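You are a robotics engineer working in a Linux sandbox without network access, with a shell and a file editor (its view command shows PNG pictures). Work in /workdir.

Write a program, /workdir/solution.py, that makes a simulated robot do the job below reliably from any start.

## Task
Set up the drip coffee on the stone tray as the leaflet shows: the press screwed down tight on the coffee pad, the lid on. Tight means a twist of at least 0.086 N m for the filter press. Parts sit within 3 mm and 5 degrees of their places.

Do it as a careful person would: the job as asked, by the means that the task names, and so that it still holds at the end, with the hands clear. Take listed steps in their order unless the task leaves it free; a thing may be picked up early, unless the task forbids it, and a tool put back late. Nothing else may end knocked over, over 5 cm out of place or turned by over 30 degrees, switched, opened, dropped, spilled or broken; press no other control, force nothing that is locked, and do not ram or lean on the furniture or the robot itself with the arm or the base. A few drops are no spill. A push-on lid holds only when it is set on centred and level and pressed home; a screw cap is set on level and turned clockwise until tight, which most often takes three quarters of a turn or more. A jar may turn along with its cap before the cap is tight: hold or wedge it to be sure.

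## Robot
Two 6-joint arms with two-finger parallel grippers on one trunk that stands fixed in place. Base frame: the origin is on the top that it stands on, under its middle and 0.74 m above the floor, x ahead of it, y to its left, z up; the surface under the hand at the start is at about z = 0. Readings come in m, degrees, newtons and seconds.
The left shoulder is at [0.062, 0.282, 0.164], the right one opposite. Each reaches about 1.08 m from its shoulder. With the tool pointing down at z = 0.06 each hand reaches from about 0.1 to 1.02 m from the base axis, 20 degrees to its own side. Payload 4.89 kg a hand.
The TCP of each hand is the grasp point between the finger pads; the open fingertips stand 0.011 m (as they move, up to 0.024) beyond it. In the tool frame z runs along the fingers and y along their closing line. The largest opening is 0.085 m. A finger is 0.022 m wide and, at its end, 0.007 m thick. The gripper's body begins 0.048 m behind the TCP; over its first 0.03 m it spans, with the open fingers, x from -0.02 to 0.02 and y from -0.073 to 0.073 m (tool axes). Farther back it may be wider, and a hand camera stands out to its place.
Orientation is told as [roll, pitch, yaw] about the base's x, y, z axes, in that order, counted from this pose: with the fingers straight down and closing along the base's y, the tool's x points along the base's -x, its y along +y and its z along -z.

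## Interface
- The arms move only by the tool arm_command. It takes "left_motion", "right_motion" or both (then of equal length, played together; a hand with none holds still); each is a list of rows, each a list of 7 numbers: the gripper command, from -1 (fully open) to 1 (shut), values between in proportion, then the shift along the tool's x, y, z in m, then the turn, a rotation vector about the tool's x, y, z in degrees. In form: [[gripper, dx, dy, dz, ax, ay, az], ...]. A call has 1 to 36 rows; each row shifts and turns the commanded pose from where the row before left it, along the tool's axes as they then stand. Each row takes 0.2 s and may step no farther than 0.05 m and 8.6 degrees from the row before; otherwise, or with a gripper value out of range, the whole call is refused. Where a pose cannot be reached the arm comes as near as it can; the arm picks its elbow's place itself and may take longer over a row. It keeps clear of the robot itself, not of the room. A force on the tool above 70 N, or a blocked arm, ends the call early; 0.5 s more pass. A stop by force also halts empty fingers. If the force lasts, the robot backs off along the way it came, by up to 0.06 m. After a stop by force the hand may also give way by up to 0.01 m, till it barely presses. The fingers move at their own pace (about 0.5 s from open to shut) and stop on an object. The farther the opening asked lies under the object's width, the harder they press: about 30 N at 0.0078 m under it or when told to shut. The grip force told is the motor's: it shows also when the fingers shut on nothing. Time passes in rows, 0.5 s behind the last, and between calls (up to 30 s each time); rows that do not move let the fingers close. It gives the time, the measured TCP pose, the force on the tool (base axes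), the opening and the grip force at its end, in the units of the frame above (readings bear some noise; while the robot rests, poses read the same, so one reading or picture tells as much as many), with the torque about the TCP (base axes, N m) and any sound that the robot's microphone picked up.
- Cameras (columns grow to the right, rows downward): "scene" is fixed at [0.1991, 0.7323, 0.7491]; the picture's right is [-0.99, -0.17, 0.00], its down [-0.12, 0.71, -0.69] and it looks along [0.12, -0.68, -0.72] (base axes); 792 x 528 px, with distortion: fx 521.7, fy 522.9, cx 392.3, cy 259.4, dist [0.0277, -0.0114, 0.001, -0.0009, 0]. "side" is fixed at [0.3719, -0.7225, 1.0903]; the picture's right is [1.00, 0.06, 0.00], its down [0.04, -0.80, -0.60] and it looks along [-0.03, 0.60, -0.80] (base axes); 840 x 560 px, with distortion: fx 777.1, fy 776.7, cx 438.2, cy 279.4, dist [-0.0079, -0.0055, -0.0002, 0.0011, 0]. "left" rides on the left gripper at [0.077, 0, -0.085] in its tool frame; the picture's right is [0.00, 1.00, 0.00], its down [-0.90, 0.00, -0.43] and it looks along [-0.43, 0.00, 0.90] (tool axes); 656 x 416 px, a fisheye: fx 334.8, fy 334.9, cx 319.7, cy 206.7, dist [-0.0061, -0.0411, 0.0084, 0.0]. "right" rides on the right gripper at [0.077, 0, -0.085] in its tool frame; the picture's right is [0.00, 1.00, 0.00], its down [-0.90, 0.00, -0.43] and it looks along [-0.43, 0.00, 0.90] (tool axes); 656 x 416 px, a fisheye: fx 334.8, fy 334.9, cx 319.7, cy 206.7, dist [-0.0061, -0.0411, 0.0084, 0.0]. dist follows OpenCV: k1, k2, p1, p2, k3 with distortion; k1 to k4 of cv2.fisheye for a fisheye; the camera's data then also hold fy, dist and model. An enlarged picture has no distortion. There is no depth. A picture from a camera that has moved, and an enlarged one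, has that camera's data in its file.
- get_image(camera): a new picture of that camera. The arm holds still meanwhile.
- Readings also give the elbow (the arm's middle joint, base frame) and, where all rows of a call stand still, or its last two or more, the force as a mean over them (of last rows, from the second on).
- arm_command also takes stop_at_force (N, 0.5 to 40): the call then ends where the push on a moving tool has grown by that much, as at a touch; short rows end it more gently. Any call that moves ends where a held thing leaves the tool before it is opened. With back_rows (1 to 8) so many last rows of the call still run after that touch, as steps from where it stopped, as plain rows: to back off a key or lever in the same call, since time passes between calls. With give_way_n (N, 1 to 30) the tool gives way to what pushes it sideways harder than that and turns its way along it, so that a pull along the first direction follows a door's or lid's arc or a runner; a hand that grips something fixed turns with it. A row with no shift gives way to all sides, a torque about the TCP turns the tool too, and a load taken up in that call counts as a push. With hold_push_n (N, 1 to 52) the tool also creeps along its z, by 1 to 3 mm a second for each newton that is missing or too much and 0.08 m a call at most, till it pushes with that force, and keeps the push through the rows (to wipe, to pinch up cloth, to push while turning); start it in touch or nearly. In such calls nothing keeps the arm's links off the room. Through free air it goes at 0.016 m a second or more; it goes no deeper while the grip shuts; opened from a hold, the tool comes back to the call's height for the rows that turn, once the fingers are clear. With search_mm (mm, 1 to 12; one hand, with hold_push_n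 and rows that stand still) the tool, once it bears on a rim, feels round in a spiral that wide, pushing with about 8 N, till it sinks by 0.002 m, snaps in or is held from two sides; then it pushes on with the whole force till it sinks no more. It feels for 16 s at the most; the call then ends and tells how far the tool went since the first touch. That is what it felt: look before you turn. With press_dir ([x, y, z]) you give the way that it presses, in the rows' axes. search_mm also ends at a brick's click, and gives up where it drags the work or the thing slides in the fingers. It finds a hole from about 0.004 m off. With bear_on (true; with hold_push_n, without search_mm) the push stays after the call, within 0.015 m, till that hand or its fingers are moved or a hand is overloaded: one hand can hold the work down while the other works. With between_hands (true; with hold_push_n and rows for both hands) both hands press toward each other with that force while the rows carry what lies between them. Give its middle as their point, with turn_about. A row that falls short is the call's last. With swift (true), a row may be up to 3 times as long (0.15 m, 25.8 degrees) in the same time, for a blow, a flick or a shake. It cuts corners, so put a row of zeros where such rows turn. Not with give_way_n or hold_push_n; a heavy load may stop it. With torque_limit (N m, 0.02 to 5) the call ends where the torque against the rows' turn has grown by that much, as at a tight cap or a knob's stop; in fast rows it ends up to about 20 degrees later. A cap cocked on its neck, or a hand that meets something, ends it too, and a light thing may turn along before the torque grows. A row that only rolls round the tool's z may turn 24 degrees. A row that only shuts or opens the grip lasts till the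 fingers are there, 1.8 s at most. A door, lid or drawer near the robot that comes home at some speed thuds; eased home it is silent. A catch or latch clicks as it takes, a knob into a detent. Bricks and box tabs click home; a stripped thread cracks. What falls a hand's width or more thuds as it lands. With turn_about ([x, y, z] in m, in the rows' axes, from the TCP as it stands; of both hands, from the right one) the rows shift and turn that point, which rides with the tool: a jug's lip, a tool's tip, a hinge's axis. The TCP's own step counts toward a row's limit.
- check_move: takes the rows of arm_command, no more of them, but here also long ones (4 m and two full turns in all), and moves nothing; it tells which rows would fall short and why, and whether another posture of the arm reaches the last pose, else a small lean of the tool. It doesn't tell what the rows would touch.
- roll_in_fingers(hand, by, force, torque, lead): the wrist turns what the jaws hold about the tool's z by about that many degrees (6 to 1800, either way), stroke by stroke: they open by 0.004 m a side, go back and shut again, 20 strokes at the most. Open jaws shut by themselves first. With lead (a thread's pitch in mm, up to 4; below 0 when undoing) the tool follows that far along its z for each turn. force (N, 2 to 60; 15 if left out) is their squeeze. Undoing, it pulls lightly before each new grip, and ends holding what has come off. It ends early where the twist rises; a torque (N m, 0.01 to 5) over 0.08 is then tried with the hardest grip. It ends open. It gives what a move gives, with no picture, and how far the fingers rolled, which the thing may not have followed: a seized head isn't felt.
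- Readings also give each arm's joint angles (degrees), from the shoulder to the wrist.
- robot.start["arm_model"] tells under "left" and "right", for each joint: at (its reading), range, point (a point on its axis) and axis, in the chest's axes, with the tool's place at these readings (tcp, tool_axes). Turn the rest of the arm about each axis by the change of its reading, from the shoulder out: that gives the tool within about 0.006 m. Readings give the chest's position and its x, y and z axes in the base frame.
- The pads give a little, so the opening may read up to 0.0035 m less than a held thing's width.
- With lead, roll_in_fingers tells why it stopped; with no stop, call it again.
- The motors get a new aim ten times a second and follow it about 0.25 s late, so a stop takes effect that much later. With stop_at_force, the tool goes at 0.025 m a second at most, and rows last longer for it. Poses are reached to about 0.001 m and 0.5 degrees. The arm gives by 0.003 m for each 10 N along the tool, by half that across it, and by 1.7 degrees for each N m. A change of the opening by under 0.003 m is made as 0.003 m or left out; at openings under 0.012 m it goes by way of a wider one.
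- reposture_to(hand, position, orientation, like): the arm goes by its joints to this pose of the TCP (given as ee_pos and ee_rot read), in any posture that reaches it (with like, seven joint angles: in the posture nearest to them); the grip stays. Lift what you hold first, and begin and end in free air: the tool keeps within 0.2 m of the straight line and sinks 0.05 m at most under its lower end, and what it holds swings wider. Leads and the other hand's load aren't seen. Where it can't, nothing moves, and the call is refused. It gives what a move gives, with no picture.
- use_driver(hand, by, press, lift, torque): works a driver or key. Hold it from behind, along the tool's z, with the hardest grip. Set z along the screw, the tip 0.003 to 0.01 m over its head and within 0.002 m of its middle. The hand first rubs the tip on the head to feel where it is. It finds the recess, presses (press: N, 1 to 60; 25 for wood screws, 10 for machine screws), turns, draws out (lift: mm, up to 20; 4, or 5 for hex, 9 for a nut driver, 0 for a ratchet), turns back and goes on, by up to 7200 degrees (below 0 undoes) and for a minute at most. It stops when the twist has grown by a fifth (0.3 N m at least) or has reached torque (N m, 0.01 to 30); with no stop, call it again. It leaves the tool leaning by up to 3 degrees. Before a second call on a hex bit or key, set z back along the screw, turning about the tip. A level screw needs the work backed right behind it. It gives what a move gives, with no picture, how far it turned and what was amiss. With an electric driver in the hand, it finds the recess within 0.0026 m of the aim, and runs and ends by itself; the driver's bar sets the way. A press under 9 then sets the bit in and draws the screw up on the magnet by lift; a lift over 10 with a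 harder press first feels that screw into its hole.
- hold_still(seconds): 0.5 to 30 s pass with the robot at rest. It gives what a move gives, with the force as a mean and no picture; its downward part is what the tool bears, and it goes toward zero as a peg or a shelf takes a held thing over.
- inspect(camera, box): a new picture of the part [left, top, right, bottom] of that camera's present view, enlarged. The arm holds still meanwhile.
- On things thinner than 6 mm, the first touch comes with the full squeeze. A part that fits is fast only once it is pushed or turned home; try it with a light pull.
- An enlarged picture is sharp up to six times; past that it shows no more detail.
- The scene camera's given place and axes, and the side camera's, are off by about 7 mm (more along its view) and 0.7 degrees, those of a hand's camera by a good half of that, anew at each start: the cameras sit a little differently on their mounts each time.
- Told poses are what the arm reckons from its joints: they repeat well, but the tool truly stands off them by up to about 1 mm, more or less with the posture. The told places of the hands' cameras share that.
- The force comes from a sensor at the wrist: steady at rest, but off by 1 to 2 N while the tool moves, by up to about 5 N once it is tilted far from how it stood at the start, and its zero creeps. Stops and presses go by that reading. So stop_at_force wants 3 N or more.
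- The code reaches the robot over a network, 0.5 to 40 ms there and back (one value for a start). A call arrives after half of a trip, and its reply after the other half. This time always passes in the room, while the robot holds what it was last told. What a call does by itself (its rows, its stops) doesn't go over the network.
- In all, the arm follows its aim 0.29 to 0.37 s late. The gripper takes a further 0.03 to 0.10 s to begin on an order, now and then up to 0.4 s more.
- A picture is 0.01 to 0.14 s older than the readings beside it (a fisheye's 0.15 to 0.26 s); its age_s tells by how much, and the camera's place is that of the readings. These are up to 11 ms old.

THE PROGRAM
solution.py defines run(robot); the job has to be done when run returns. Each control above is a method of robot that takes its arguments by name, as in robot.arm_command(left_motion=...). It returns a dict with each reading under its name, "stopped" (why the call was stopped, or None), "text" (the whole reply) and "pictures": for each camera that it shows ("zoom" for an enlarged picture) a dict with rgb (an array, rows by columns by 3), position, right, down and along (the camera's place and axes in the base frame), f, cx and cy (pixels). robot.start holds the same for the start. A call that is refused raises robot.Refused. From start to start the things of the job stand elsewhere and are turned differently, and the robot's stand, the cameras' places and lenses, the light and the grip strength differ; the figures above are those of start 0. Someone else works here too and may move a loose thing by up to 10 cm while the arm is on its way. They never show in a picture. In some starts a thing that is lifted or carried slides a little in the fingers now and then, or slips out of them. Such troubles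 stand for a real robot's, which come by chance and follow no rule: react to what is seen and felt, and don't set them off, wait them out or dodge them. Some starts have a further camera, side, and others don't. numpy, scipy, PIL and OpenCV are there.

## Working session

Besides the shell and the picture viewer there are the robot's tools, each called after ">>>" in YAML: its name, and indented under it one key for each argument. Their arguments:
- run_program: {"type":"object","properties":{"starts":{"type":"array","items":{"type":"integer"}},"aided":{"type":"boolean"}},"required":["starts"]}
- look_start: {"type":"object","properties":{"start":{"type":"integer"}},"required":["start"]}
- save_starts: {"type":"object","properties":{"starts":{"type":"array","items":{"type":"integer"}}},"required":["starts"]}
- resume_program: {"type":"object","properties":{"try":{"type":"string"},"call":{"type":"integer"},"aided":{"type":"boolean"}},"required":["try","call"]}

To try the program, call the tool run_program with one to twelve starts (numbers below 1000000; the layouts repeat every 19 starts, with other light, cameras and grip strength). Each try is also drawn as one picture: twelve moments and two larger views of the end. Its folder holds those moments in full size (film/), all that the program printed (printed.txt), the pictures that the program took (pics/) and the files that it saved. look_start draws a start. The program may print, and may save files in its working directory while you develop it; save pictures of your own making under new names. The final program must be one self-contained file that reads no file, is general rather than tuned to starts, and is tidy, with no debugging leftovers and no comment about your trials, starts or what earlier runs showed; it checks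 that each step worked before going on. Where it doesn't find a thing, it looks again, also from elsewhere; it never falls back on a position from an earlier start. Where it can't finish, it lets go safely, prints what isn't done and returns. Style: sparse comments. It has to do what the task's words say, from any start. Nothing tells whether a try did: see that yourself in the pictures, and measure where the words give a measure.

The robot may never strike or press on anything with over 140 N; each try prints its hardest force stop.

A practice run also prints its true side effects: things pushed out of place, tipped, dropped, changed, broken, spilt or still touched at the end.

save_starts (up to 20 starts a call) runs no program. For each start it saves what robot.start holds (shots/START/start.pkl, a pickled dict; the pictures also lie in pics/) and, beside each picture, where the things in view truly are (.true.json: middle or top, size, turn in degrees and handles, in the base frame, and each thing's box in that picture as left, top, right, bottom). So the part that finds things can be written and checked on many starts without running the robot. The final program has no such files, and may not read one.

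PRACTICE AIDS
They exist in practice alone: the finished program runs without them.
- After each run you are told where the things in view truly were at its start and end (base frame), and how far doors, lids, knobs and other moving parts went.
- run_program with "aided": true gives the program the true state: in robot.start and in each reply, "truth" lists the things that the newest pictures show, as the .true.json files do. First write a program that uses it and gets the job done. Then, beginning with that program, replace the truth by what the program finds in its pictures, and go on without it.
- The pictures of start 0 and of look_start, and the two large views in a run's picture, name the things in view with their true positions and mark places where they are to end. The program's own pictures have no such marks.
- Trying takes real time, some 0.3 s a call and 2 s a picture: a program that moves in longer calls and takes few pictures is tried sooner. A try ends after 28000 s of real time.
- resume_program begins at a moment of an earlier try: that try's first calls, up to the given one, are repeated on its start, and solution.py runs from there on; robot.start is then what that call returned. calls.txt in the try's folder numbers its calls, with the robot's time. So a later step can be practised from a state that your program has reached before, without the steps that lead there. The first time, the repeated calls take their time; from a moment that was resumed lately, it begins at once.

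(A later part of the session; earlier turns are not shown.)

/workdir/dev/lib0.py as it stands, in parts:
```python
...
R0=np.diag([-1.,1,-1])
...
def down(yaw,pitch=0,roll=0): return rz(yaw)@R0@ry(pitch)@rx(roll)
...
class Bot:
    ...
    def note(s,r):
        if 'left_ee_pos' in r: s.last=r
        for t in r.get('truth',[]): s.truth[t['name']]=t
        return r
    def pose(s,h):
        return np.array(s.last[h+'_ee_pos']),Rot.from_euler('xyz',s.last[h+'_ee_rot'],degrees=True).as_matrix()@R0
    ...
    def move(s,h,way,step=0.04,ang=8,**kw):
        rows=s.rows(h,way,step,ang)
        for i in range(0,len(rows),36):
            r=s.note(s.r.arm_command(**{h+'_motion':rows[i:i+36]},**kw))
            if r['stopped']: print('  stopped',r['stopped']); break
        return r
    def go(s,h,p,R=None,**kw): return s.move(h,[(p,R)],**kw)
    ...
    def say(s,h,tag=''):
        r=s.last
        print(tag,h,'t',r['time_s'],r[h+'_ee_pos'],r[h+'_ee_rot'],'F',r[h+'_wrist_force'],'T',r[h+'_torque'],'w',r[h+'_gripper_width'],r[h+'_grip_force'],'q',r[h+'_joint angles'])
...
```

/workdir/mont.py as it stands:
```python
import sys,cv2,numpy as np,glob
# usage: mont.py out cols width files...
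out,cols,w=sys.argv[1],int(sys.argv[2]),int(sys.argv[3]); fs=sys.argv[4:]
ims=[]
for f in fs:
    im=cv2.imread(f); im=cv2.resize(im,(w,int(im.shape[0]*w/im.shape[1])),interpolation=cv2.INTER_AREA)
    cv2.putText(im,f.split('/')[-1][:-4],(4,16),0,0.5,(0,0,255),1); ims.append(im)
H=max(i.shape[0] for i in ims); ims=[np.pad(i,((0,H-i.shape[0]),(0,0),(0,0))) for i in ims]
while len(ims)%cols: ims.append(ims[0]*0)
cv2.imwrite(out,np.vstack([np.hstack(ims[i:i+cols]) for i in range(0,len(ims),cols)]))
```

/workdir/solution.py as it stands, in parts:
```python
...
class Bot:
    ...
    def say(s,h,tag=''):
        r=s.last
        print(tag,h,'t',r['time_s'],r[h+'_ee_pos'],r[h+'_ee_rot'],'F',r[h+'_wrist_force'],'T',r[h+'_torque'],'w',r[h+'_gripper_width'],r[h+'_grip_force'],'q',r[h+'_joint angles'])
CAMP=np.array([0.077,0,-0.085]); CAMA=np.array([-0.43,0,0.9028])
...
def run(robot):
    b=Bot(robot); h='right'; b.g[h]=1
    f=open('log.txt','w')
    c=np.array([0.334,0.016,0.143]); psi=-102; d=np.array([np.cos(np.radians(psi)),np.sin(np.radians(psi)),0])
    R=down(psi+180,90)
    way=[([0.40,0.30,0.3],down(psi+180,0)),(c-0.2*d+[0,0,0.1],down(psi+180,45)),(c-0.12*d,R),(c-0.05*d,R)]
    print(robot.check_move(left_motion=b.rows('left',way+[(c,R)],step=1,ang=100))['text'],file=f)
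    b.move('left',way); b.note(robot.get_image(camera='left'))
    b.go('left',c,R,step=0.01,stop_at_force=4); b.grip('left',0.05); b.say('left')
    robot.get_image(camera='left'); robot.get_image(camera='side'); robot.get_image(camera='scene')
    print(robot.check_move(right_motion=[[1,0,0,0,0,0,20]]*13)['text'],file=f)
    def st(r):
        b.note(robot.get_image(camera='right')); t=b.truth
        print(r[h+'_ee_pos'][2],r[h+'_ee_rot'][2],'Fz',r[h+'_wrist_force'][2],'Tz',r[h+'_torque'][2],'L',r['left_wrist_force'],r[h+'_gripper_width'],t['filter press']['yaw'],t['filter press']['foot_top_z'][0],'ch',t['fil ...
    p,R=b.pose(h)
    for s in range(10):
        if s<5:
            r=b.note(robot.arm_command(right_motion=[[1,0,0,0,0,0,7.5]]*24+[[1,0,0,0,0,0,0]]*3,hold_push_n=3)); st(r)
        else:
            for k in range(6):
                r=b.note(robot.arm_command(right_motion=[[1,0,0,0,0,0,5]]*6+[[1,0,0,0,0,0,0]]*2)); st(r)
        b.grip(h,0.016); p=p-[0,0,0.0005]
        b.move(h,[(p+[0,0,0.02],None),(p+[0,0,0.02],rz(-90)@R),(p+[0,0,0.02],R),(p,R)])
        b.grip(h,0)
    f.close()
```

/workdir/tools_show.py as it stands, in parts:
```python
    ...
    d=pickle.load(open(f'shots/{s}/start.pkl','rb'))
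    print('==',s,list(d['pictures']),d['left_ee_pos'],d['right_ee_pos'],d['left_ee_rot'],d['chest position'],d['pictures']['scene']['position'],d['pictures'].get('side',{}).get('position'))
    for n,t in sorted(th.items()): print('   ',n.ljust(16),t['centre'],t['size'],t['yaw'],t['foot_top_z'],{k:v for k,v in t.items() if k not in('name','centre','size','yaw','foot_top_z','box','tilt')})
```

```bash
cd /workdir; cat > dev/kin.py <<'E'
SIDE = {'left': 1, 'right': -1}
SHOULDER = np.array([0.06, 0.42, 0.164])
UPPER, FORE, ASIDE, WRIST, TOOL = 0.425, 0.392, 0.1335, 0.1, 0.242
Q_LOW = np.array([-170, -95, 2, -66, -170, -175.])
Q_HIGH = np.array([170, 112, 164, 273, 170, 175.])
def wrap(a): return (a + 180) % 360 - 180
def ik(hand, p, R):
    m = np.array([1, SIDE[hand], 1.])
    x, z = R[:, 0] * m, R[:, 2] * m
    w = p * m - TOOL * z - SHOULDER
    rho = np.hypot(w[0], w[1])
    if rho <= ASIDE: return None
    th = np.arctan2(w[1], w[0]) + np.arcsin(ASIDE / rho)
    u, n = np.array([np.cos(th), np.sin(th), 0]), np.array([np.sin(th), -np.cos(th), 0])
    a = np.cross(n, z); a /= np.linalg.norm(a) + 1e-12
    f, h = (w - WRIST * a) @ u, (w - WRIST * a)[2]
    c = (f * f + h * h - UPPER ** 2 - FORE ** 2) / (2 * UPPER * FORE)
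    if abs(c) >= 1: return None
    elbow = np.arccos(c)
    lean = np.arctan2(f, h) - np.arctan2(FORE * np.sin(elbow), UPPER + FORE * c)
    q = np.degrees([-th, lean, elbow, lean + elbow + np.arctan2(a[2], a @ u), np.arccos(np.clip(z @ n,-1,1)), np.arctan2(np.cross(a, x) @ z, -a @ x)])
    q[0]=wrap(q[0])
    return q
def fk(hand, q):
    m = np.array([1, SIDE[hand], 1.])
    t, lean, elbow, w1, w2, w3 = np.radians(q)
    u, n, up = np.array([np.cos(t), -np.sin(t), 0]), np.array([-np.sin(t), -np.cos(t), 0]), np.array([0, 0, 1.])
    e = SHOULDER + UPPER * (np.sin(lean) * u + np.cos(lean) * up)
    f = e + FORE * (np.sin(lean + elbow) * u + np.cos(lean + elbow) * up)
    a = np.cos(w1 - lean - elbow) * u + np.sin(w1 - lean - elbow) * up
    z = np.cos(w2) * n + np.sin(w2) * np.cross(a, n)
    x = -np.cos(w3) * a + np.sin(w3) * np.cross(z, a)
    p = f + ASIDE * n + WRIST * a + TOOL * z
    return p * m, np.stack([x * m, np.cross(z * m, x * m), z * m], 1)
E
cat > /tmp/t.py <<'E'
import re,glob
exec(open('dev/lib0.py').read()); exec(open('dev/kin.py').read())
E=[]
for f in glob.glob('runs/*/printed.txt'):
    for l in open(f):
        m=re.search(r'(left|right) t \S+ (\[.*?\]) (\[.*?\]) F.* q (\[.*?\])',l)
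        if m:
            h=m[1]; p=np.array(eval(m[2])); R=Rot.from_euler('xyz',eval(m[3]),degrees=True).as_matrix()@R0; q=np.delete(eval(m[4]),2)
            k=ik(h,p,R); P,Q=fk(h,k); assert np.allclose(P,p) and np.allclose(Q,R),(P,p,Q,R)
            E.append(k-q)
E=np.array(E); print(len(E),np.abs(E).max(0).round(2),E.mean(0).round(2))
E
python3 /tmp/t.py
cat dev/lib0.py dev/kin.py > solution.py; cat >> solution.py <<'E'
import re
def rowsof(p,R,way):
    rows=[]
    for q,Q in way:
        rows.append([-1,*map(float,R.T@(q-p)),*map(float,Rot.from_matrix(R.T@Q).as_rotvec(degrees=True))]); p,R=q,Q
    return rows
def run(robot):
    b=Bot(robot); f=open('log.txt','w')
    def jgo(h,q1):
        q0=ik(h,*b.pose(h)); b.move(h,[fk(h,q0+(np.array(q1)-q0)*t) for t in np.linspace(0,1,9)[1:]]); b.say(h)
    jgo('right',[75,-35,95,60,90,0]); 
    b.go('left',[0.45,0.35,0.3],down(0))
    h='left'; B=SHOULDER*[1,1,0]
    p0,R0_=b.pose(h); q0=ik(h,p0,R0_)
    for z in (0.03,0.08):
      for az in (30,0,-30,-60,-75,-90):
        out=[]
        u=np.array([np.cos(np.radians(az)),np.sin(np.radians(az)),0])
        for dy in range(-180,180,45):
            R=down(az+dy+20); a=B+0.36*u+[0,0,z]; q1=ik(h,a,R)
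            way=[fk(h,q0+(q1-q0)*t) for t in np.linspace(0,1,5)[1:]]; rs=np.arange(0.35,0.14,-0.01)
            way+=[(B+r*u+[0,0,z],R) for r in rs]
            t=robot.check_move(left_motion=rowsof(p0,R0_,way))['text']
            m=re.search(r'row[s]? (\d+)',t); k=int(m[1]) if m else 0
            out.append('%d:%s%s'%(dy,'%.2f'%rs[k-5] if k>4 else 'r%d'%k, 'B' if 'body' in t else ''))
        print(z,az,out,file=f)
    print(t,file=f)
    robot.get_image(camera='scene'); robot.get_image(camera='side')
    cp,cR=b.pose('left'); rng=np.random.default_rng(0); E=[]
    for k in range(25):
        p=np.array([0.35,0.25,0.25])+rng.uniform(-1,1,3)*(0.03 if k<15 else 0.002)
        n=4; d=cR.T@(p-cp)/n
        b.note(robot.arm_command(left_motion=[[-1,*map(float,d),0,0,0]]*n)); cp=p
        E.append([*(b.pose('left')[0]-p)*1000,*b.last['left_ee_rot']])
    print(np.array(E).round(1).T,file=f)
    f.close()
E
```

```text
123 [0.27 0.15 0.13 0.44 0.19 0.35] [ 0.1   0.03 -0.02  0.05 -0.01  0.1 ]
```

>>> run_program:
  starts: [18]
  aided: true

```text
start 18: the program ran to its end; ended at 44 s after 125 calls; force stops 0; side effects: none; picture: runs/012_start18/film.png
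truly, at the start (base frame, m): stone tray middle [0.341, 0.186, 0.01], turned -90.0 degrees; warming bowl middle [0.176, 0.251, 0.025], turned 146.0 degrees; coffee glass middle [0.401, -0.097, 0.043], turned -17.0 degrees; filter plate middle [0.372, 0.502, 0.009], turned 72.0 degrees; filter chamber middle [0.15, 0.084, 0.029], turned -32.0 degrees; coffee pad middle [0.462, 0.21, 0.007], turned 162.0 degrees; filter lid middle [0.29, -0.128, 0.019], turned -115.0 degrees; filter press middle [0.3, -0.028, 0.023], turned 35.0 degrees; leaflet middle [0.639, 0.223, 0.133], turned -93.0 degrees
truly, at the end (base frame, m): stone tray middle [0.341, 0.186, 0.01], turned -90.0 degrees; warming bowl middle [0.176, 0.251, 0.025], turned 146.0 degrees; coffee glass middle [0.401, -0.097, 0.043], turned -17.0 degrees; filter plate middle [0.372, 0.502, 0.009], turned 72.0 degrees; filter chamber middle [0.15, 0.084, 0.029], turned -32.0 degrees; coffee pad middle [0.462, 0.21, 0.007], turned 162.0 degrees; filter lid middle [0.29, -0.128, 0.019], turned -115.0 degrees; filter press middle [0.3, -0.028, 0.023], turned 35.0 degrees; leaflet middle [0.639, 0.223, 0.133], turned -93.0 degrees
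 right t 5.0 [-0.0177, -0.1975, 0.4659] [0.2, -0.1, 75.2] F [0.1, 0.2, -0.7] T [-0.02, 0.04, -0.02] w 0.0852 0.1 q [74.4, -35.3, 0.0, 95.1, 59.9, 89.8, -0.8]
```

```bash
cd /workdir; d=$(ls -d runs/* | tail -1); cat $d/log.txt | cut -c1-400; python3 mont.py v/a.png 2 700 $(ls $d/pics/*.png | grep -E "side|scene" | tail -2)
```

```text
0.03 30 ['-180:r4', '-135:0.24B', '-90:0.24B', '-45:0.24B', '0:0.24B', '45:0.24B', '90:0.24B', '135:0.24B']
0.03 0 ['-180:0.35', '-135:0.24B', '-90:0.24B', '-45:0.24B', '0:0.24B', '45:0.24B', '90:0.24B', '135:0.24B']
0.03 -30 ['-180:r4', '-135:0.24B', '-90:0.24B', '-45:0.24B', '0:0.24B', '45:0.24B', '90:0.24B', '135:0.24B']
0.03 -60 ['-180:r4', '-135:0.24B', '-90:0.24B', '-45:0.24B', '0:0.24B', '45:0.24B', '90:0.24B', '135:0.24B']
0.03 -75 ['-180:r4', '-135:0.24B', '-90:0.24B', '-45:0.24B', '0:0.24B', '45:0.24B', '90:0.24B', '135:0.24B']
0.03 -90 ['-180:r4B', '-135:r4B', '-90:0.24B', '-45:0.24B', '0:r4B', '45:r4B', '90:r4B', '135:0.35B']
0.08 30 ['-180:r4', '-135:0.19B', '-90:0.20B', '-45:0.20B', '0:0.21B', '45:0.21B', '90:0.20B', '135:0.20B']
0.08 0 ['-180:0.35', '-135:0.19B', '-90:0.20B', '-45:0.20B', '0:0.22B', '45:0.21B', '90:0.20B', '135:0.20B']
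0.08 -30 ['-180:r4', '-135:0.19B', '-90:0.20B', '-45:0.20B', '0:0.22B', '45:0.21B', '90:0.20B', '135:0.20B']
0.08 -60 ['-180:r4', '-135:0.19B', '-90:0.20B', '-45:0.20B', '0:0.22B', '45:0.21B', '90:0.20B', '135:0.20B']
0.08 -75 ['-180:r4', '-135:0.19B', '-90:0.20B', '-45:0.20B', '0:0.22B', '45:0.21B', '90:0.20B', '135:0.20B']
0.08 -90 ['-180:r4', '-135:0.19B', '-90:0.20B', '-45:0.20B', '0:0.22B', '45:0.21B', '90:r4B', '135:0.20B']
left hand would fall short: row 20, 21, 22, 23, 24, 25 (row 20: the arm would meet the robot's body; short by 0.009 m and 0.0 degrees; no clear posture reaches the last pose from here; it does with the tool turned by [27.0, -13.0, 0.0] degrees about the base axes)
[[-1.  -0.6 -0.9 -1.4 -1.1 -0.8 -1.6 -1.  -1.1 -1.  -0.7 -1.  -1.1 -1.3
  -0.3 -0.6 -0.8 -1.  -0.5 -0.6 -0.5 -0.4 -0.3 -0.3 -1.1]
 [ 0.8  0.   0.   0.5 -0.2  0.2  0.6  0.6 -0.1  0.4  0.2 -0.3  0.5  0.7
   0.5  1.   0.9  0.5  1.5  0.3  0.6  0.8  0.3  1.3  0.6]
 [ 0.4  0.6  0.1 -0.2  0.1  0.4  0.3  0.3 -0.4 -0.3  1.  -0.1  0.4  0.1
   0.  -0.2  0.7  0.4  0.6  0.2  0.   0.3  0.5  1.1  0.3]
 [ 0.1 -0.1  0.   0.   0.  -0.1  0.  -0.1  0.  -0.1  0.   0.  -0.1  0.
   0.  -0.1  0.   0.   0.   0.   0.   0.   0.   0.   0. ]
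 [-0.1 -0.1  0.1  0.1  0.   0.   0.   0.   0.1  0.1  0.   0.   0.   0.1
   0.   0.   0.   0.   0.   0.   0.   0.   0.   0.   0. ]
 [ 0.1  0.1  0.1  0.1  0.1  0.1  0.1  0.1  0.1  0.1  0.1  0.1  0.1  0.1
   0.1  0.1  0.1  0.1  0.1  0.1  0.1  0.1  0.1  0.1  0.1]]
```

View /workdir/v/a.png

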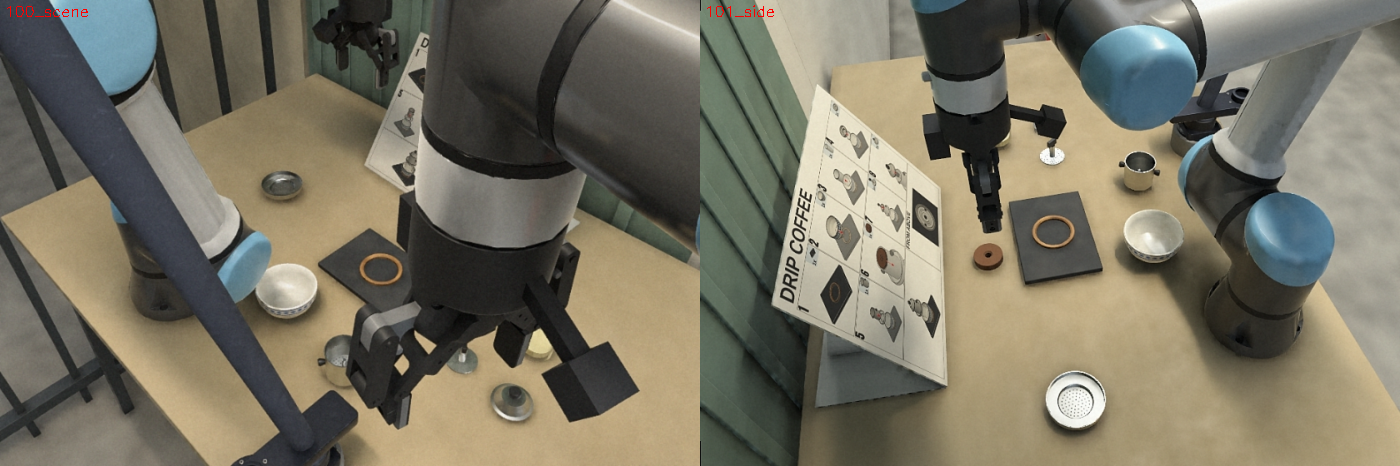

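```bash
cd /workdir; df -h . | tail -1
cat > dev/p1_geom.py <<'E'
"""Sets up the drip coffee: bowl, glass, plate, chamber, pad, press (screwed tight), lid."""
import itertools
from dataclasses import dataclass

import cv2
import numpy as np
from scipy.optimize import least_squares
from scipy.signal import fftconvolve
from scipy.spatial.transform import Rotation

MM = 0.001


# ---------------------------------------------------------------- frames

def frame(rotation=None, position=(0, 0, 0)):
    out = np.eye(4)
    if rotation is not None:
        out[:3, :3] = rotation
    out[:3, 3] = position
    return out


def shift(x=0, y=0, z=0):
    return frame(position=(x, y, z))


def turn(x=0, y=0, z=0):
    return frame(Rotation.from_rotvec([x, y, z], degrees=True).as_matrix())


def apply(pose, points):
    return np.asarray(points) @ pose[:3, :3].T + pose[:3, 3]


def inverse(pose):
    return frame(pose[:3, :3].T, -pose[:3, :3].T @ pose[:3, 3])


def step_between(a, b):
    """Shift and rotation vector (degrees) from pose a to pose b, in a's axes."""
    d = inverse(a) @ b
    return np.r_[d[:3, 3], Rotation.from_matrix(d[:3, :3]).as_rotvec(degrees=True)]


def stepped(pose, step):
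    return pose @ shift(*step[:3]) @ turn(*step[3:])


def blend(a, b, t):
    return stepped(a, step_between(a, b) * t)


def upright(x, y, z=0.0, yaw=0.0):
    return shift(x, y, z) @ turn(z=yaw)


def yaw_of(pose):
    return np.degrees(np.arctan2(pose[1, 0], pose[0, 0]))


def tilt_of(pose):
    return np.degrees(np.arccos(np.clip(pose[2, 2], -1, 1)))


def apart(a, b):
    return float(np.hypot(*(a[:2, 3] - b[:2, 3])))


def wrap(angle, period=360):
    return (angle + period / 2) % period - period / 2


# ---------------------------------------------------------------- the robot's build

SIDE = {'left': 1, 'right': -1}
OTHER = {'left': 'right', 'right': 'left'}
DOWN = frame(np.diag([-1.0, 1.0, -1.0]))
SHOULDER = np.array([0.06, 0.42, 0.164])
UPPER_ARM, FOREARM, ASIDE, WRIST, TOOL = 0.425, 0.392, 0.1335, 0.1, 0.242
JOINT_LOW = np.array([-120, -85, 12, -60, 10, -170.0])
JOINT_HIGH = np.array([150, 105, 160, 265, 165, 170.0])
PARKED = np.array([80, -22, 62, 40, 90, 0.0])
OPEN = 0.085
CAMERA_AT = np.array([0.077, 0, -0.085])


def fingertip(opening):
    """How far the fingertips stand beyond the TCP."""
    return float(np.interp(opening, [0, 0.02, 0.04, 0.055, 0.07, 0.085],
                           [0.024, 0.0243, 0.0225, 0.0201, 0.0163, 0.011]))


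def joints_for(hand, pose):
    """Joint angles of the elbow-up posture, or None. The right arm mirrors the left."""
    mirror = np.array([1, SIDE[hand], 1.0])
    x, z = pose[:3, 0] * mirror, pose[:3, 2] * mirror
    wrist = pose[:3, 3] * mirror - TOOL * z - SHOULDER
    radius = np.hypot(wrist[0], wrist[1])
    if radius <= ASIDE:
        return None
    heading = np.arctan2(wrist[1], wrist[0]) + np.arcsin(ASIDE / radius)
    ahead = np.array([np.cos(heading), np.sin(heading), 0])
    inward = np.array([ahead[1], -ahead[0], 0])
    axis = np.cross(inward, z)
    axis /= np.linalg.norm(axis) + 1e-12
    end = wrist - WRIST * axis
    out, up = end @ ahead, end[2]
    bend = (out ** 2 + up ** 2 - UPPER_ARM ** 2 - FOREARM ** 2) / (2 * UPPER_ARM * FOREARM)
    if abs(bend) >= 1:
        return None
    elbow = np.arccos(bend)
    lean = np.arctan2(out, up) - np.arctan2(FOREARM * np.sin(elbow), UPPER_ARM + FOREARM * bend)
    return np.degrees([-heading, lean, elbow, lean + elbow + np.arctan2(axis[2], axis @ ahead),
                       np.arccos(np.clip(z @ inward, -1, 1)),
                       np.arctan2(np.cross(axis, x) @ z, -axis @ x)])


def posture(hand, joints):
    """The tool's pose, and balls (x, y, z, radius) that cover the arm's links."""
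    mirror = np.array([1, SIDE[hand], 1.0])
    base, lean, elbow, pitch, swing, roll = np.radians(joints)
    ahead = np.array([np.cos(base), -np.sin(base), 0])
    inward, up = np.array([ahead[1], -ahead[0], 0]), np.array([0, 0, 1.0])
    upper = UPPER_ARM * (np.sin(lean) * ahead + np.cos(lean) * up)
    fore = FOREARM * (np.sin(lean + elbow) * ahead + np.cos(lean + elbow) * up)
    axis = np.cos(pitch - lean - elbow) * ahead + np.sin(pitch - lean - elbow) * up
    z = np.cos(swing) * inward + np.sin(swing) * np.cross(axis, inward)
    x = -np.cos(roll) * axis + np.sin(roll) * np.cross(z, axis)
    end = SHOULDER + upper + fore
    wrist = end + ASIDE * inward + WRIST * axis
    balls = [[*(SHOULDER + 0.138 * inward + t * upper), 0.062] for t in np.linspace(0, 1, 7)]
    balls += [[*(SHOULDER + upper + t * fore), 0.066 - 0.016 * t] for t in np.linspace(0, 1, 7)]
    balls += [[*(end + t * inward), 0.048] for t in (-0.02, 0.07)]
    balls += [[*(wrist + t * axis), 0.048] for t in (-0.12, -0.06, 0)]
    balls += [[*(wrist - 0.02 * z), 0.048], [*SHOULDER, 0.075], [*SHOULDER[:2], 0.06, 0.08]]
    x, z = x * mirror, z * mirror
    pose = frame(np.stack([x, np.cross(z, x), z], 1), wrist * mirror + TOOL * z)
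    return pose, np.array(balls) * [*mirror, 1]


def hand_balls(opening):
    """Balls that cover the hand, in the tool's frame. The first eight are the fingers."""
    tip, half = fingertip(opening), opening / 2
    balls = [[x, s * (half + 0.007), tip - back, 0.009]
             for s in (1, -1) for x in (0.005, -0.005) for back in (0.007, 0.022)]
    for s in (1, -1):
        balls += [[0, s * (0.018 + 0.9 * half), tip - 0.047, 0.02], [0, s * 0.055, -0.072, 0.023]]
    balls += [[0, 0, -0.08, 0.033], [0, 0, -0.125, 0.042], [0, 0, -0.18, 0.042],
              [0.082, 0, -0.101, 0.023], [0.05, 0, -0.115, 0.012], [-0.043, 0, -0.103, 0.026]]
    return np.array(balls)


def moved_balls(pose, balls):
    return np.c_[apply(pose, balls[:, :3]), balls[:, 3]]


def ball_gap(a, b):
    return float((np.linalg.norm(a[:, None, :3] - b[:, :3], axis=2) - a[:, 3:] - b[:, 3]).min())


E
cat > dev/p2_rig.py <<'E'
# ---------------------------------------------------------------- moving

class Trouble(Exception):
    """A step went wrong in a way that another attempt may mend."""


class Slipped(Trouble):
    pass


def line(a, b):
    return lambda t: blend(a, b, t)


def swing(hand, a, b):
    """The way from a to b on which all joints turn evenly."""
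    start, end = joints_for(hand, a), joints_for(hand, b)
    if start is None or end is None:
        return None
    return lambda t: posture(hand, start + (end - start) * t)[0]


def spaced(leg, stride, twist):
    """Poses along a leg, no more than stride and twist apart, easing in and out."""
    probe = [leg(t) for t in np.linspace(0, 1, 13)]
    steps = np.array([step_between(a, b) for a, b in zip(probe, probe[1:])])
    length = 12 * max(np.linalg.norm(steps[:, :3], axis=1).max() / stride,
                      np.linalg.norm(steps[:, 3:], axis=1).max() / twist)
    for count in itertools.count(1):
        index = np.arange(1, count + 1)
        pace = np.minimum(1, np.minimum(index, index[::-1]) / 3)
        if pace.sum() >= length:
            return [leg(t) for t in np.cumsum(pace) / pace.sum()]


class Rig:
    def __init__(self, robot):
        self.robot = robot
        self.readings = robot.start
        self.aim = {hand: self.pose(hand) for hand in SIDE}
        self.jaws = {hand: self.opening(hand) for hand in SIDE}
        self.mount = {hand: np.eye(4) for hand in SIDE}

    def read(self, hand, what):
        return np.array(self.readings[f'{hand}_{what}'])

    def pose(self, hand):
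        rotation = Rotation.from_euler('xyz', self.read(hand, 'ee_rot'), degrees=True)
        return frame(rotation.as_matrix(), self.read(hand, 'ee_pos')) @ DOWN

    def opening(self, hand):
        return float(self.read(hand, 'gripper_width'))

    def rest(self, seconds=0.5):
        self.readings = self.robot.hold_still(seconds=seconds)

    def rows(self, hand, poses):
        grip = float(np.clip(1 - 2 * self.jaws[hand] / OPEN, -1, 1))
        poses = [self.aim[hand], *poses]
        return [[grip, *step_between(a, b).tolist()] for a, b in zip(poses, poses[1:])]

    def send(self, hand, poses, in_touch=False, **options):
        """Plays the poses; returns why the robot stopped early, or None."""
        for i in range(0, len(poses), 36):
            part = poses[i:i + 36]
            self.readings = self.robot.arm_command(**{f'{hand}_motion': self.rows(hand, part)}, **options)
            stop, reached = self.readings['stopped'], self.pose(hand)
            short = np.linalg.norm(reached[:3, 3] - part[-1][:3, 3]) > 0.008
            if stop or short or 'hold_push_n' in options:
                self.aim[hand] = reached
            else:
                self.aim[hand] = part[-1] if in_touch else blend(part[-1], reached, 0.4)
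            if stop and 'left the tool' in stop:
                raise Slipped(f'the part slipped out of the {hand} hand')
            if stop:
                return stop
            if short and 'hold_push_n' not in options:
                return 'the arm fell short'
        return None

    def travel(self, hand, legs, pace=1.0):
        for leg in legs:
            if np.abs(step_between(self.aim[hand], leg(1)) / [1, 1, 1, 500, 500, 500]).max() > 0.0003:
                stop = self.send(hand, spaced(leg, 0.04 * pace, 7.2))
                if stop:
                    raise Trouble(f'{hand} arm: {stop}')

    def go(self, hand, pose, pace=0.5):
        self.travel(hand, [line(self.aim[hand], pose)], pace)

    def feel(self, hand, pose, force, stride=0.005):
        """Moves straight to the pose until it touches something; tells whether it did."""
        start = self.aim[hand]
        step = step_between(start, pose)
        count = 1 + int(max(np.linalg.norm(step[:3]) / stride, np.linalg.norm(step[3:]) / 3))
        poses = [blend(start, pose, (i + 1) / count) for i in range(count)]
        return self.send(hand, poses, stop_at_force=force) is not None

    def grip(self, hand, opening):
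        if abs(opening - self.jaws[hand]) > 0.001:
            self.jaws[hand] = opening
            self.send(hand, [self.aim[hand]], in_touch=True)
        return self.opening(hand)

    def allows(self, hand, legs):
        """Asks the robot whether the arm can follow the legs without meeting the robot itself."""
        poses = []
        for leg in legs:
            size = step_between(leg(0), leg(0.5))
            count = int(min(8, 1 + np.linalg.norm(size[:3]) / 0.05 + np.linalg.norm(size[3:]) / 12))
            poses += [leg((i + 1) / count) for i in range(count)]
        try:
            reply = self.robot.check_move(**{f'{hand}_motion': self.rows(hand, poses[:36])})
        except self.robot.Refused:
            return False
        return 'fall short' not in reply['text']

    def balls(self, hand):
        pose = self.pose(hand)
        joints = np.delete(self.read(hand, 'joint angles'), 2)
        return np.r_[moved_balls(pose, hand_balls(self.opening(hand))), posture(hand, joints)[1]]

    def picture(self, hand, points=None):
        """The hand camera's view: all of it, or enlarged round the given points."""
        self.rest()
        if points is None:
            shot = self.robot.get_image(camera=hand)['pictures'][hand]
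        else:
            lens = self.robot.start['pictures'][hand]
            spots = fisheye(lens, apply(inverse(self.camera(hand)), points))
            size = lens['rgb'].shape[1::-1]
            low = np.clip(spots.min(0), 0, np.subtract(size, 60))
            high = np.clip(spots.max(0), low + 60, size)
            shot = self.robot.inspect(camera=hand, box=[int(v) for v in (*low, *high)])['pictures']['zoom']
        return View(shot, hand, self.pose(hand), self.opening(hand), self.mount)

    def camera(self, hand):
        start = self.robot.start
        rotation = Rotation.from_euler('xyz', start[f'{hand}_ee_rot'], degrees=True)
        first = frame(rotation.as_matrix(), start[f'{hand}_ee_pos']) @ DOWN
        return self.pose(hand) @ self.mount[hand] @ inverse(first) @ camera_frame(start['pictures'][hand])


E
cat > dev/collect_main.py <<'E'
import json
def camera_frame(shot): return frame(np.stack([shot['right'],shot['down'],shot['along']],1),shot['position'])
def fisheye(lens,p):
    r=np.hypot(p[...,0],p[...,1]); th=np.arctan2(r,p[...,2]); k=lens['dist']
    s=th*(1+k[0]*th**2+k[1]*th**4+k[2]*th**6+k[3]*th**8)/np.maximum(r,1e-9)
    return np.stack([lens['cx']+lens['f']*p[...,0]*s,lens['cy']+lens['fy']*p[...,1]*s],-1)
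class View:
    def __init__(s,*a): s.a=a
def aimed(target,yaw,pitch,dist,off=25.5):
    R=turn(z=yaw)@DOWN@turn(y=pitch); ray=np.array([-np.sin(np.radians(off)),0,np.cos(np.radians(off))])
    return shift(*target)@R@shift(*-(CAMERA_AT+dist*ray))
def run(robot):
    rig=Rig(robot); f=open('log.jsonl','w')
    truth={t['name']:t for t in robot.start['truth']}
    gi=robot.get_image
    def snap(h,tag,pts=None):
        rig.picture(h,pts)
        for t in rig.robot.hold_still(seconds=0.5).get('truth',[]): truth[t['name']]=t
        print(json.dumps(dict(tag=tag,hand=h,tool=rig.pose(h).tolist(),w=rig.opening(h),truth=truth)),file=f)
    def goto(h,P,hi=0.3):
        a=rig.aim[h]; A=shift(z=max(0,hi-a[2,3]))@a; B=shift(z=max(0,hi-P[2,3]))@P
        q=joints_for(h,P); s=swing(h,A,B)
        if s is None or q is None or (q<JOINT_LOW).any() or (q>JOINT_HIGH).any(): return False
        legs=[line(a,A),s,line(B,P)]
        if not rig.allows(h,legs): return False
        try: rig.travel(h,legs)
        except Trouble as e: print(e); return False
        return True
    def park(h):
        if not goto(h,posture(h,PARKED)[0],0.34): print('no park',h)
    def box(c,r,z0,z1): return np.array([[c[0]+r*np.cos(a),c[1]+r*np.sin(a),z] for a in np.arange(0,6.3,0.5) for z in(z0,z1)])
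    rng=np.random.default_rng(int(abs(truth['stone tray']['centre'][0])*1e4))
    park('right')
    for h in ('left','right'):
        s=SIDE[h]
        for x,y,yaw in ([(0.36,0.42,0),(0.36,0.42,-90),(0.36,0.12,0),(0.33,0.05,-90)] if s>0 else [(0.36,-0.35,0),(0.36,-0.3,90),(0.36,-0.05,0),(0.33,0.05,90)]):
            if goto(h,aimed((x,y,0),yaw,25.5,0.45),0.33): snap(h,'survey')
            else: print('no survey',h,x,y,yaw)
        C=np.array([*truth['stone tray']['centre'][:2],0.02])
        base=s*-joints_for(h,shift(*C[:2],0.2)@DOWN)[0]
        for dy,pitch,dist,off in[(-110,0,0.215,22),(-30,0,0.3,10),(40,0,0.215,22),(110,0,0.215,22),(60,28,0.25,25),(-60,28,0.25,25)]:
            if goto(h,aimed(C,base+dy,pitch,dist,off),0.15): snap(h,'calib',box(C,0.055,0.01,0.025))
            else: print('no calib',h,dy,pitch)
        for n in list(truth):
            if n in('leaflet','stone tray'): continue
            c=np.array(truth[n]['centre']); rho=np.hypot(*(c[:2]-SHOULDER[:2]*[1,s]))
            other=np.hypot(*(c[:2]-SHOULDER[:2]*[1,-s]))
            if not((rho<other and rho>0.25) or (rho>=other and other<=0.25)): continue
            q=joints_for(h,shift(*c[:2],0.15)@DOWN)
            if q is None: continue
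            for k in range(2):
                for _ in range(6):
                    P=shift(*(c[:2]+rng.uniform(-0.004,0.004,2)),max(0.125,2*c[2]+0.07))@turn(z=-s*q[0]+rng.uniform(-150,150))@DOWN@shift(x=-0.06*k)
                    if P[0,3]<truth['leaflet']['centre'][0]-0.1 and goto(h,P,0.16):
                        snap(h,n,box(c,truth[n]['size'][0]/2+0.018,0,2*c[2])); break
        park(h)
    f.close()
E
cat dev/p1_geom.py dev/p2_rig.py dev/collect_main.py > solution.py; python3 -c "import solution"
```

```text
/dev/vda        252G  1.7G   80G   3% /
```

>>> run_program:
  starts: [100,111]
  aided: true

```text
start 100: the program ran to its end; ended at 272 s after 225 calls; force stops 0; side effects: none; picture: runs/013_start100/film.png
truly, at the start (base frame, m): stone tray middle [0.079, 0.156, 0.01], turned -8.0 degrees; warming bowl middle [0.262, 0.298, 0.025], turned -100.0 degrees; coffee glass middle [0.104, -0.001, 0.043], turned 94.0 degrees; filter plate middle [0.264, 0.086, 0.009], turned 154.0 degrees; filter chamber middle [0.066, -0.138, 0.029], turned -20.0 degrees; coffee pad middle [0.369, -0.025, 0.007], turned 39.0 degrees; filter lid middle [0.223, -0.19, 0.019], turned 72.0 degrees; filter press middle [0.192, -0.031, 0.023], turned -75.0 degrees; leaflet middle [0.542, 0.111, 0.133], turned -93.0 degrees
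truly, at the end (base frame, m): stone tray middle [0.079, 0.156, 0.01], turned -8.0 degrees; warming bowl middle [0.262, 0.298, 0.025], turned -100.0 degrees; coffee glass middle [0.104, -0.001, 0.043], turned 94.0 degrees; filter plate middle [0.264, 0.086, 0.009], turned 154.0 degrees; filter chamber middle [0.066, -0.138, 0.029], turned -20.0 degrees; coffee pad middle [0.369, -0.025, 0.007], turned 39.0 degrees; filter lid middle [0.223, -0.19, 0.019], turned 72.0 degrees; filter press middle [0.192, -0.031, 0.023], turned -75.0 degrees

start 111: the program ran to its end; ended at 130 s after 163 calls; force stops 0; side effects: none; picture: runs/013_start111/film.png
truly, at the start (base frame, m): stone tray middle [0.355, -0.123, 0.01], turned -11.0 degrees; warming bowl middle [0.138, 0.233, 0.025], turned 10.0 degrees; coffee glass middle [0.114, -0.119, 0.043], turned -60.0 degrees; filter plate middle [0.164, 0.038, 0.009], turned 104.0 degrees; filter chamber middle [0.208, -0.325, 0.029], turned 73.0 degrees; coffee pad middle [0.422, -0.268, 0.007], turned 116.0 degrees; filter lid middle [0.419, -0.398, 0.019], turned 176.0 degrees; filter press middle [0.298, -0.382, 0.023], turned 66.0 degrees; leaflet middle [0.619, -0.17, 0.133], turned -92.0 degrees
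truly, at the end (base frame, m): stone tray middle [0.355, -0.123, 0.01], turned -11.0 degrees; warming bowl middle [0.138, 0.233, 0.025], turned 10.0 degrees; coffee glass middle [0.114, -0.119, 0.043], turned -60.0 degrees; filter plate middle [0.164, 0.038, 0.009], turned 104.0 degrees; filter chamber middle [0.208, -0.325, 0.029], turned 73.0 degrees; coffee pad middle [0.422, -0.268, 0.007], turned 116.0 degrees; filter lid middle [0.419, -0.398, 0.019], turned 176.0 degrees; filter press middle [0.298, -0.382, 0.023], turned 66.0 degrees; leaflet middle [0.619, -0.17, 0.133], turned -92.0 degrees
no park left
no survey right 0.36 -0.35 0
no survey right 0.36 -0.3 90
no survey right 0.36 -0.05 0
no survey right 0.33 0.05 90
no calib right -110 0
no calib right -30 0
no calib right 40 0
no calib right 110 0
no calib right 60 28
no calib right -60 28
```

```bash
cd /workdir && ls -la . dev runs
```

```text
.:
total 60
drwxr-xr-x  8 agent agent  4096 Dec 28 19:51 .
drwxr-xr-x 22 root  root   4096 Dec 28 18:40 ..
drwxr-xr-x  2 agent agent  4096 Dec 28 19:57 dev
-rw-r--r--  1 agent agent   575 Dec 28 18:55 mont.py
drwxr-xr-x  2 agent agent  4096 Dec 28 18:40 pics
drwxr-xr-x 15 agent agent  4096 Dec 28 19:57 runs
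drwxr-xr-x 21 agent agent  4096 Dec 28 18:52 shots
-rw-r--r--  1 agent agent 15242 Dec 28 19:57 solution.py
drwxr-xr-x  3 agent agent  4096 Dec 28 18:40 start0
-rw-r--r--  1 agent agent   629 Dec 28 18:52 tools_show.py
drwxr-xr-x  2 agent agent  4096 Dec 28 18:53 v

dev:
total 40
drwxr-xr-x 2 agent agent 4096 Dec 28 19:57 .
drwxr-xr-x 8 agent agent 4096 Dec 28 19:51 ..
-rw-r--r-- 1 agent agent 1520 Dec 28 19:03 aided_common.py
-rw-r--r-- 1 agent agent 3318 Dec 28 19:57 collect_main.py
-rw-r--r-- 1 agent agent 1770 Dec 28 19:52 kin.py
-rw-r--r-- 1 agent agent 2662 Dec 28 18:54 lib0.py
-rw-r--r-- 1 agent agent 5796 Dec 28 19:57 p1_geom.py
-rw-r--r-- 1 agent agent 6128 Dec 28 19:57 p2_rig.py

runs:
total 60
drwxr-xr-x 15 agent agent 4096 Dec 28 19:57 .
drwxr-xr-x  8 agent agent 4096 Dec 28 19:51 ..
drwxr-xr-x  4 agent agent 4096 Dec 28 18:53 002_start18
drwxr-xr-x  4 agent agent 4096 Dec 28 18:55 003_start18
drwxr-xr-x  4 agent agent 4096 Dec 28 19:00 004_start18
drwxr-xr-x  4 agent agent 4096 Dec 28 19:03 005_start18
drwxr-xr-x  4 agent agent 4096 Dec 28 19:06 006_start8
drwxr-xr-x  4 agent agent 4096 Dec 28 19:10 007_start3
drwxr-xr-x  4 agent agent 4096 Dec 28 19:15 008_start3
drwxr-xr-x  4 agent agent 4096 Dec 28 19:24 009_start3
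drwxr-xr-x  4 agent agent 4096 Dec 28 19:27 010_start18
drwxr-xr-x  4 agent agent 4096 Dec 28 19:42 011_start3
drwxr-xr-x  4 agent agent 4096 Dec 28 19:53 012_start18
drwxr-xr-x  4 agent agent 4096 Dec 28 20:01 013_start100
drwxr-xr-x  4 agent agent 4096 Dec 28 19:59 013_start111
```

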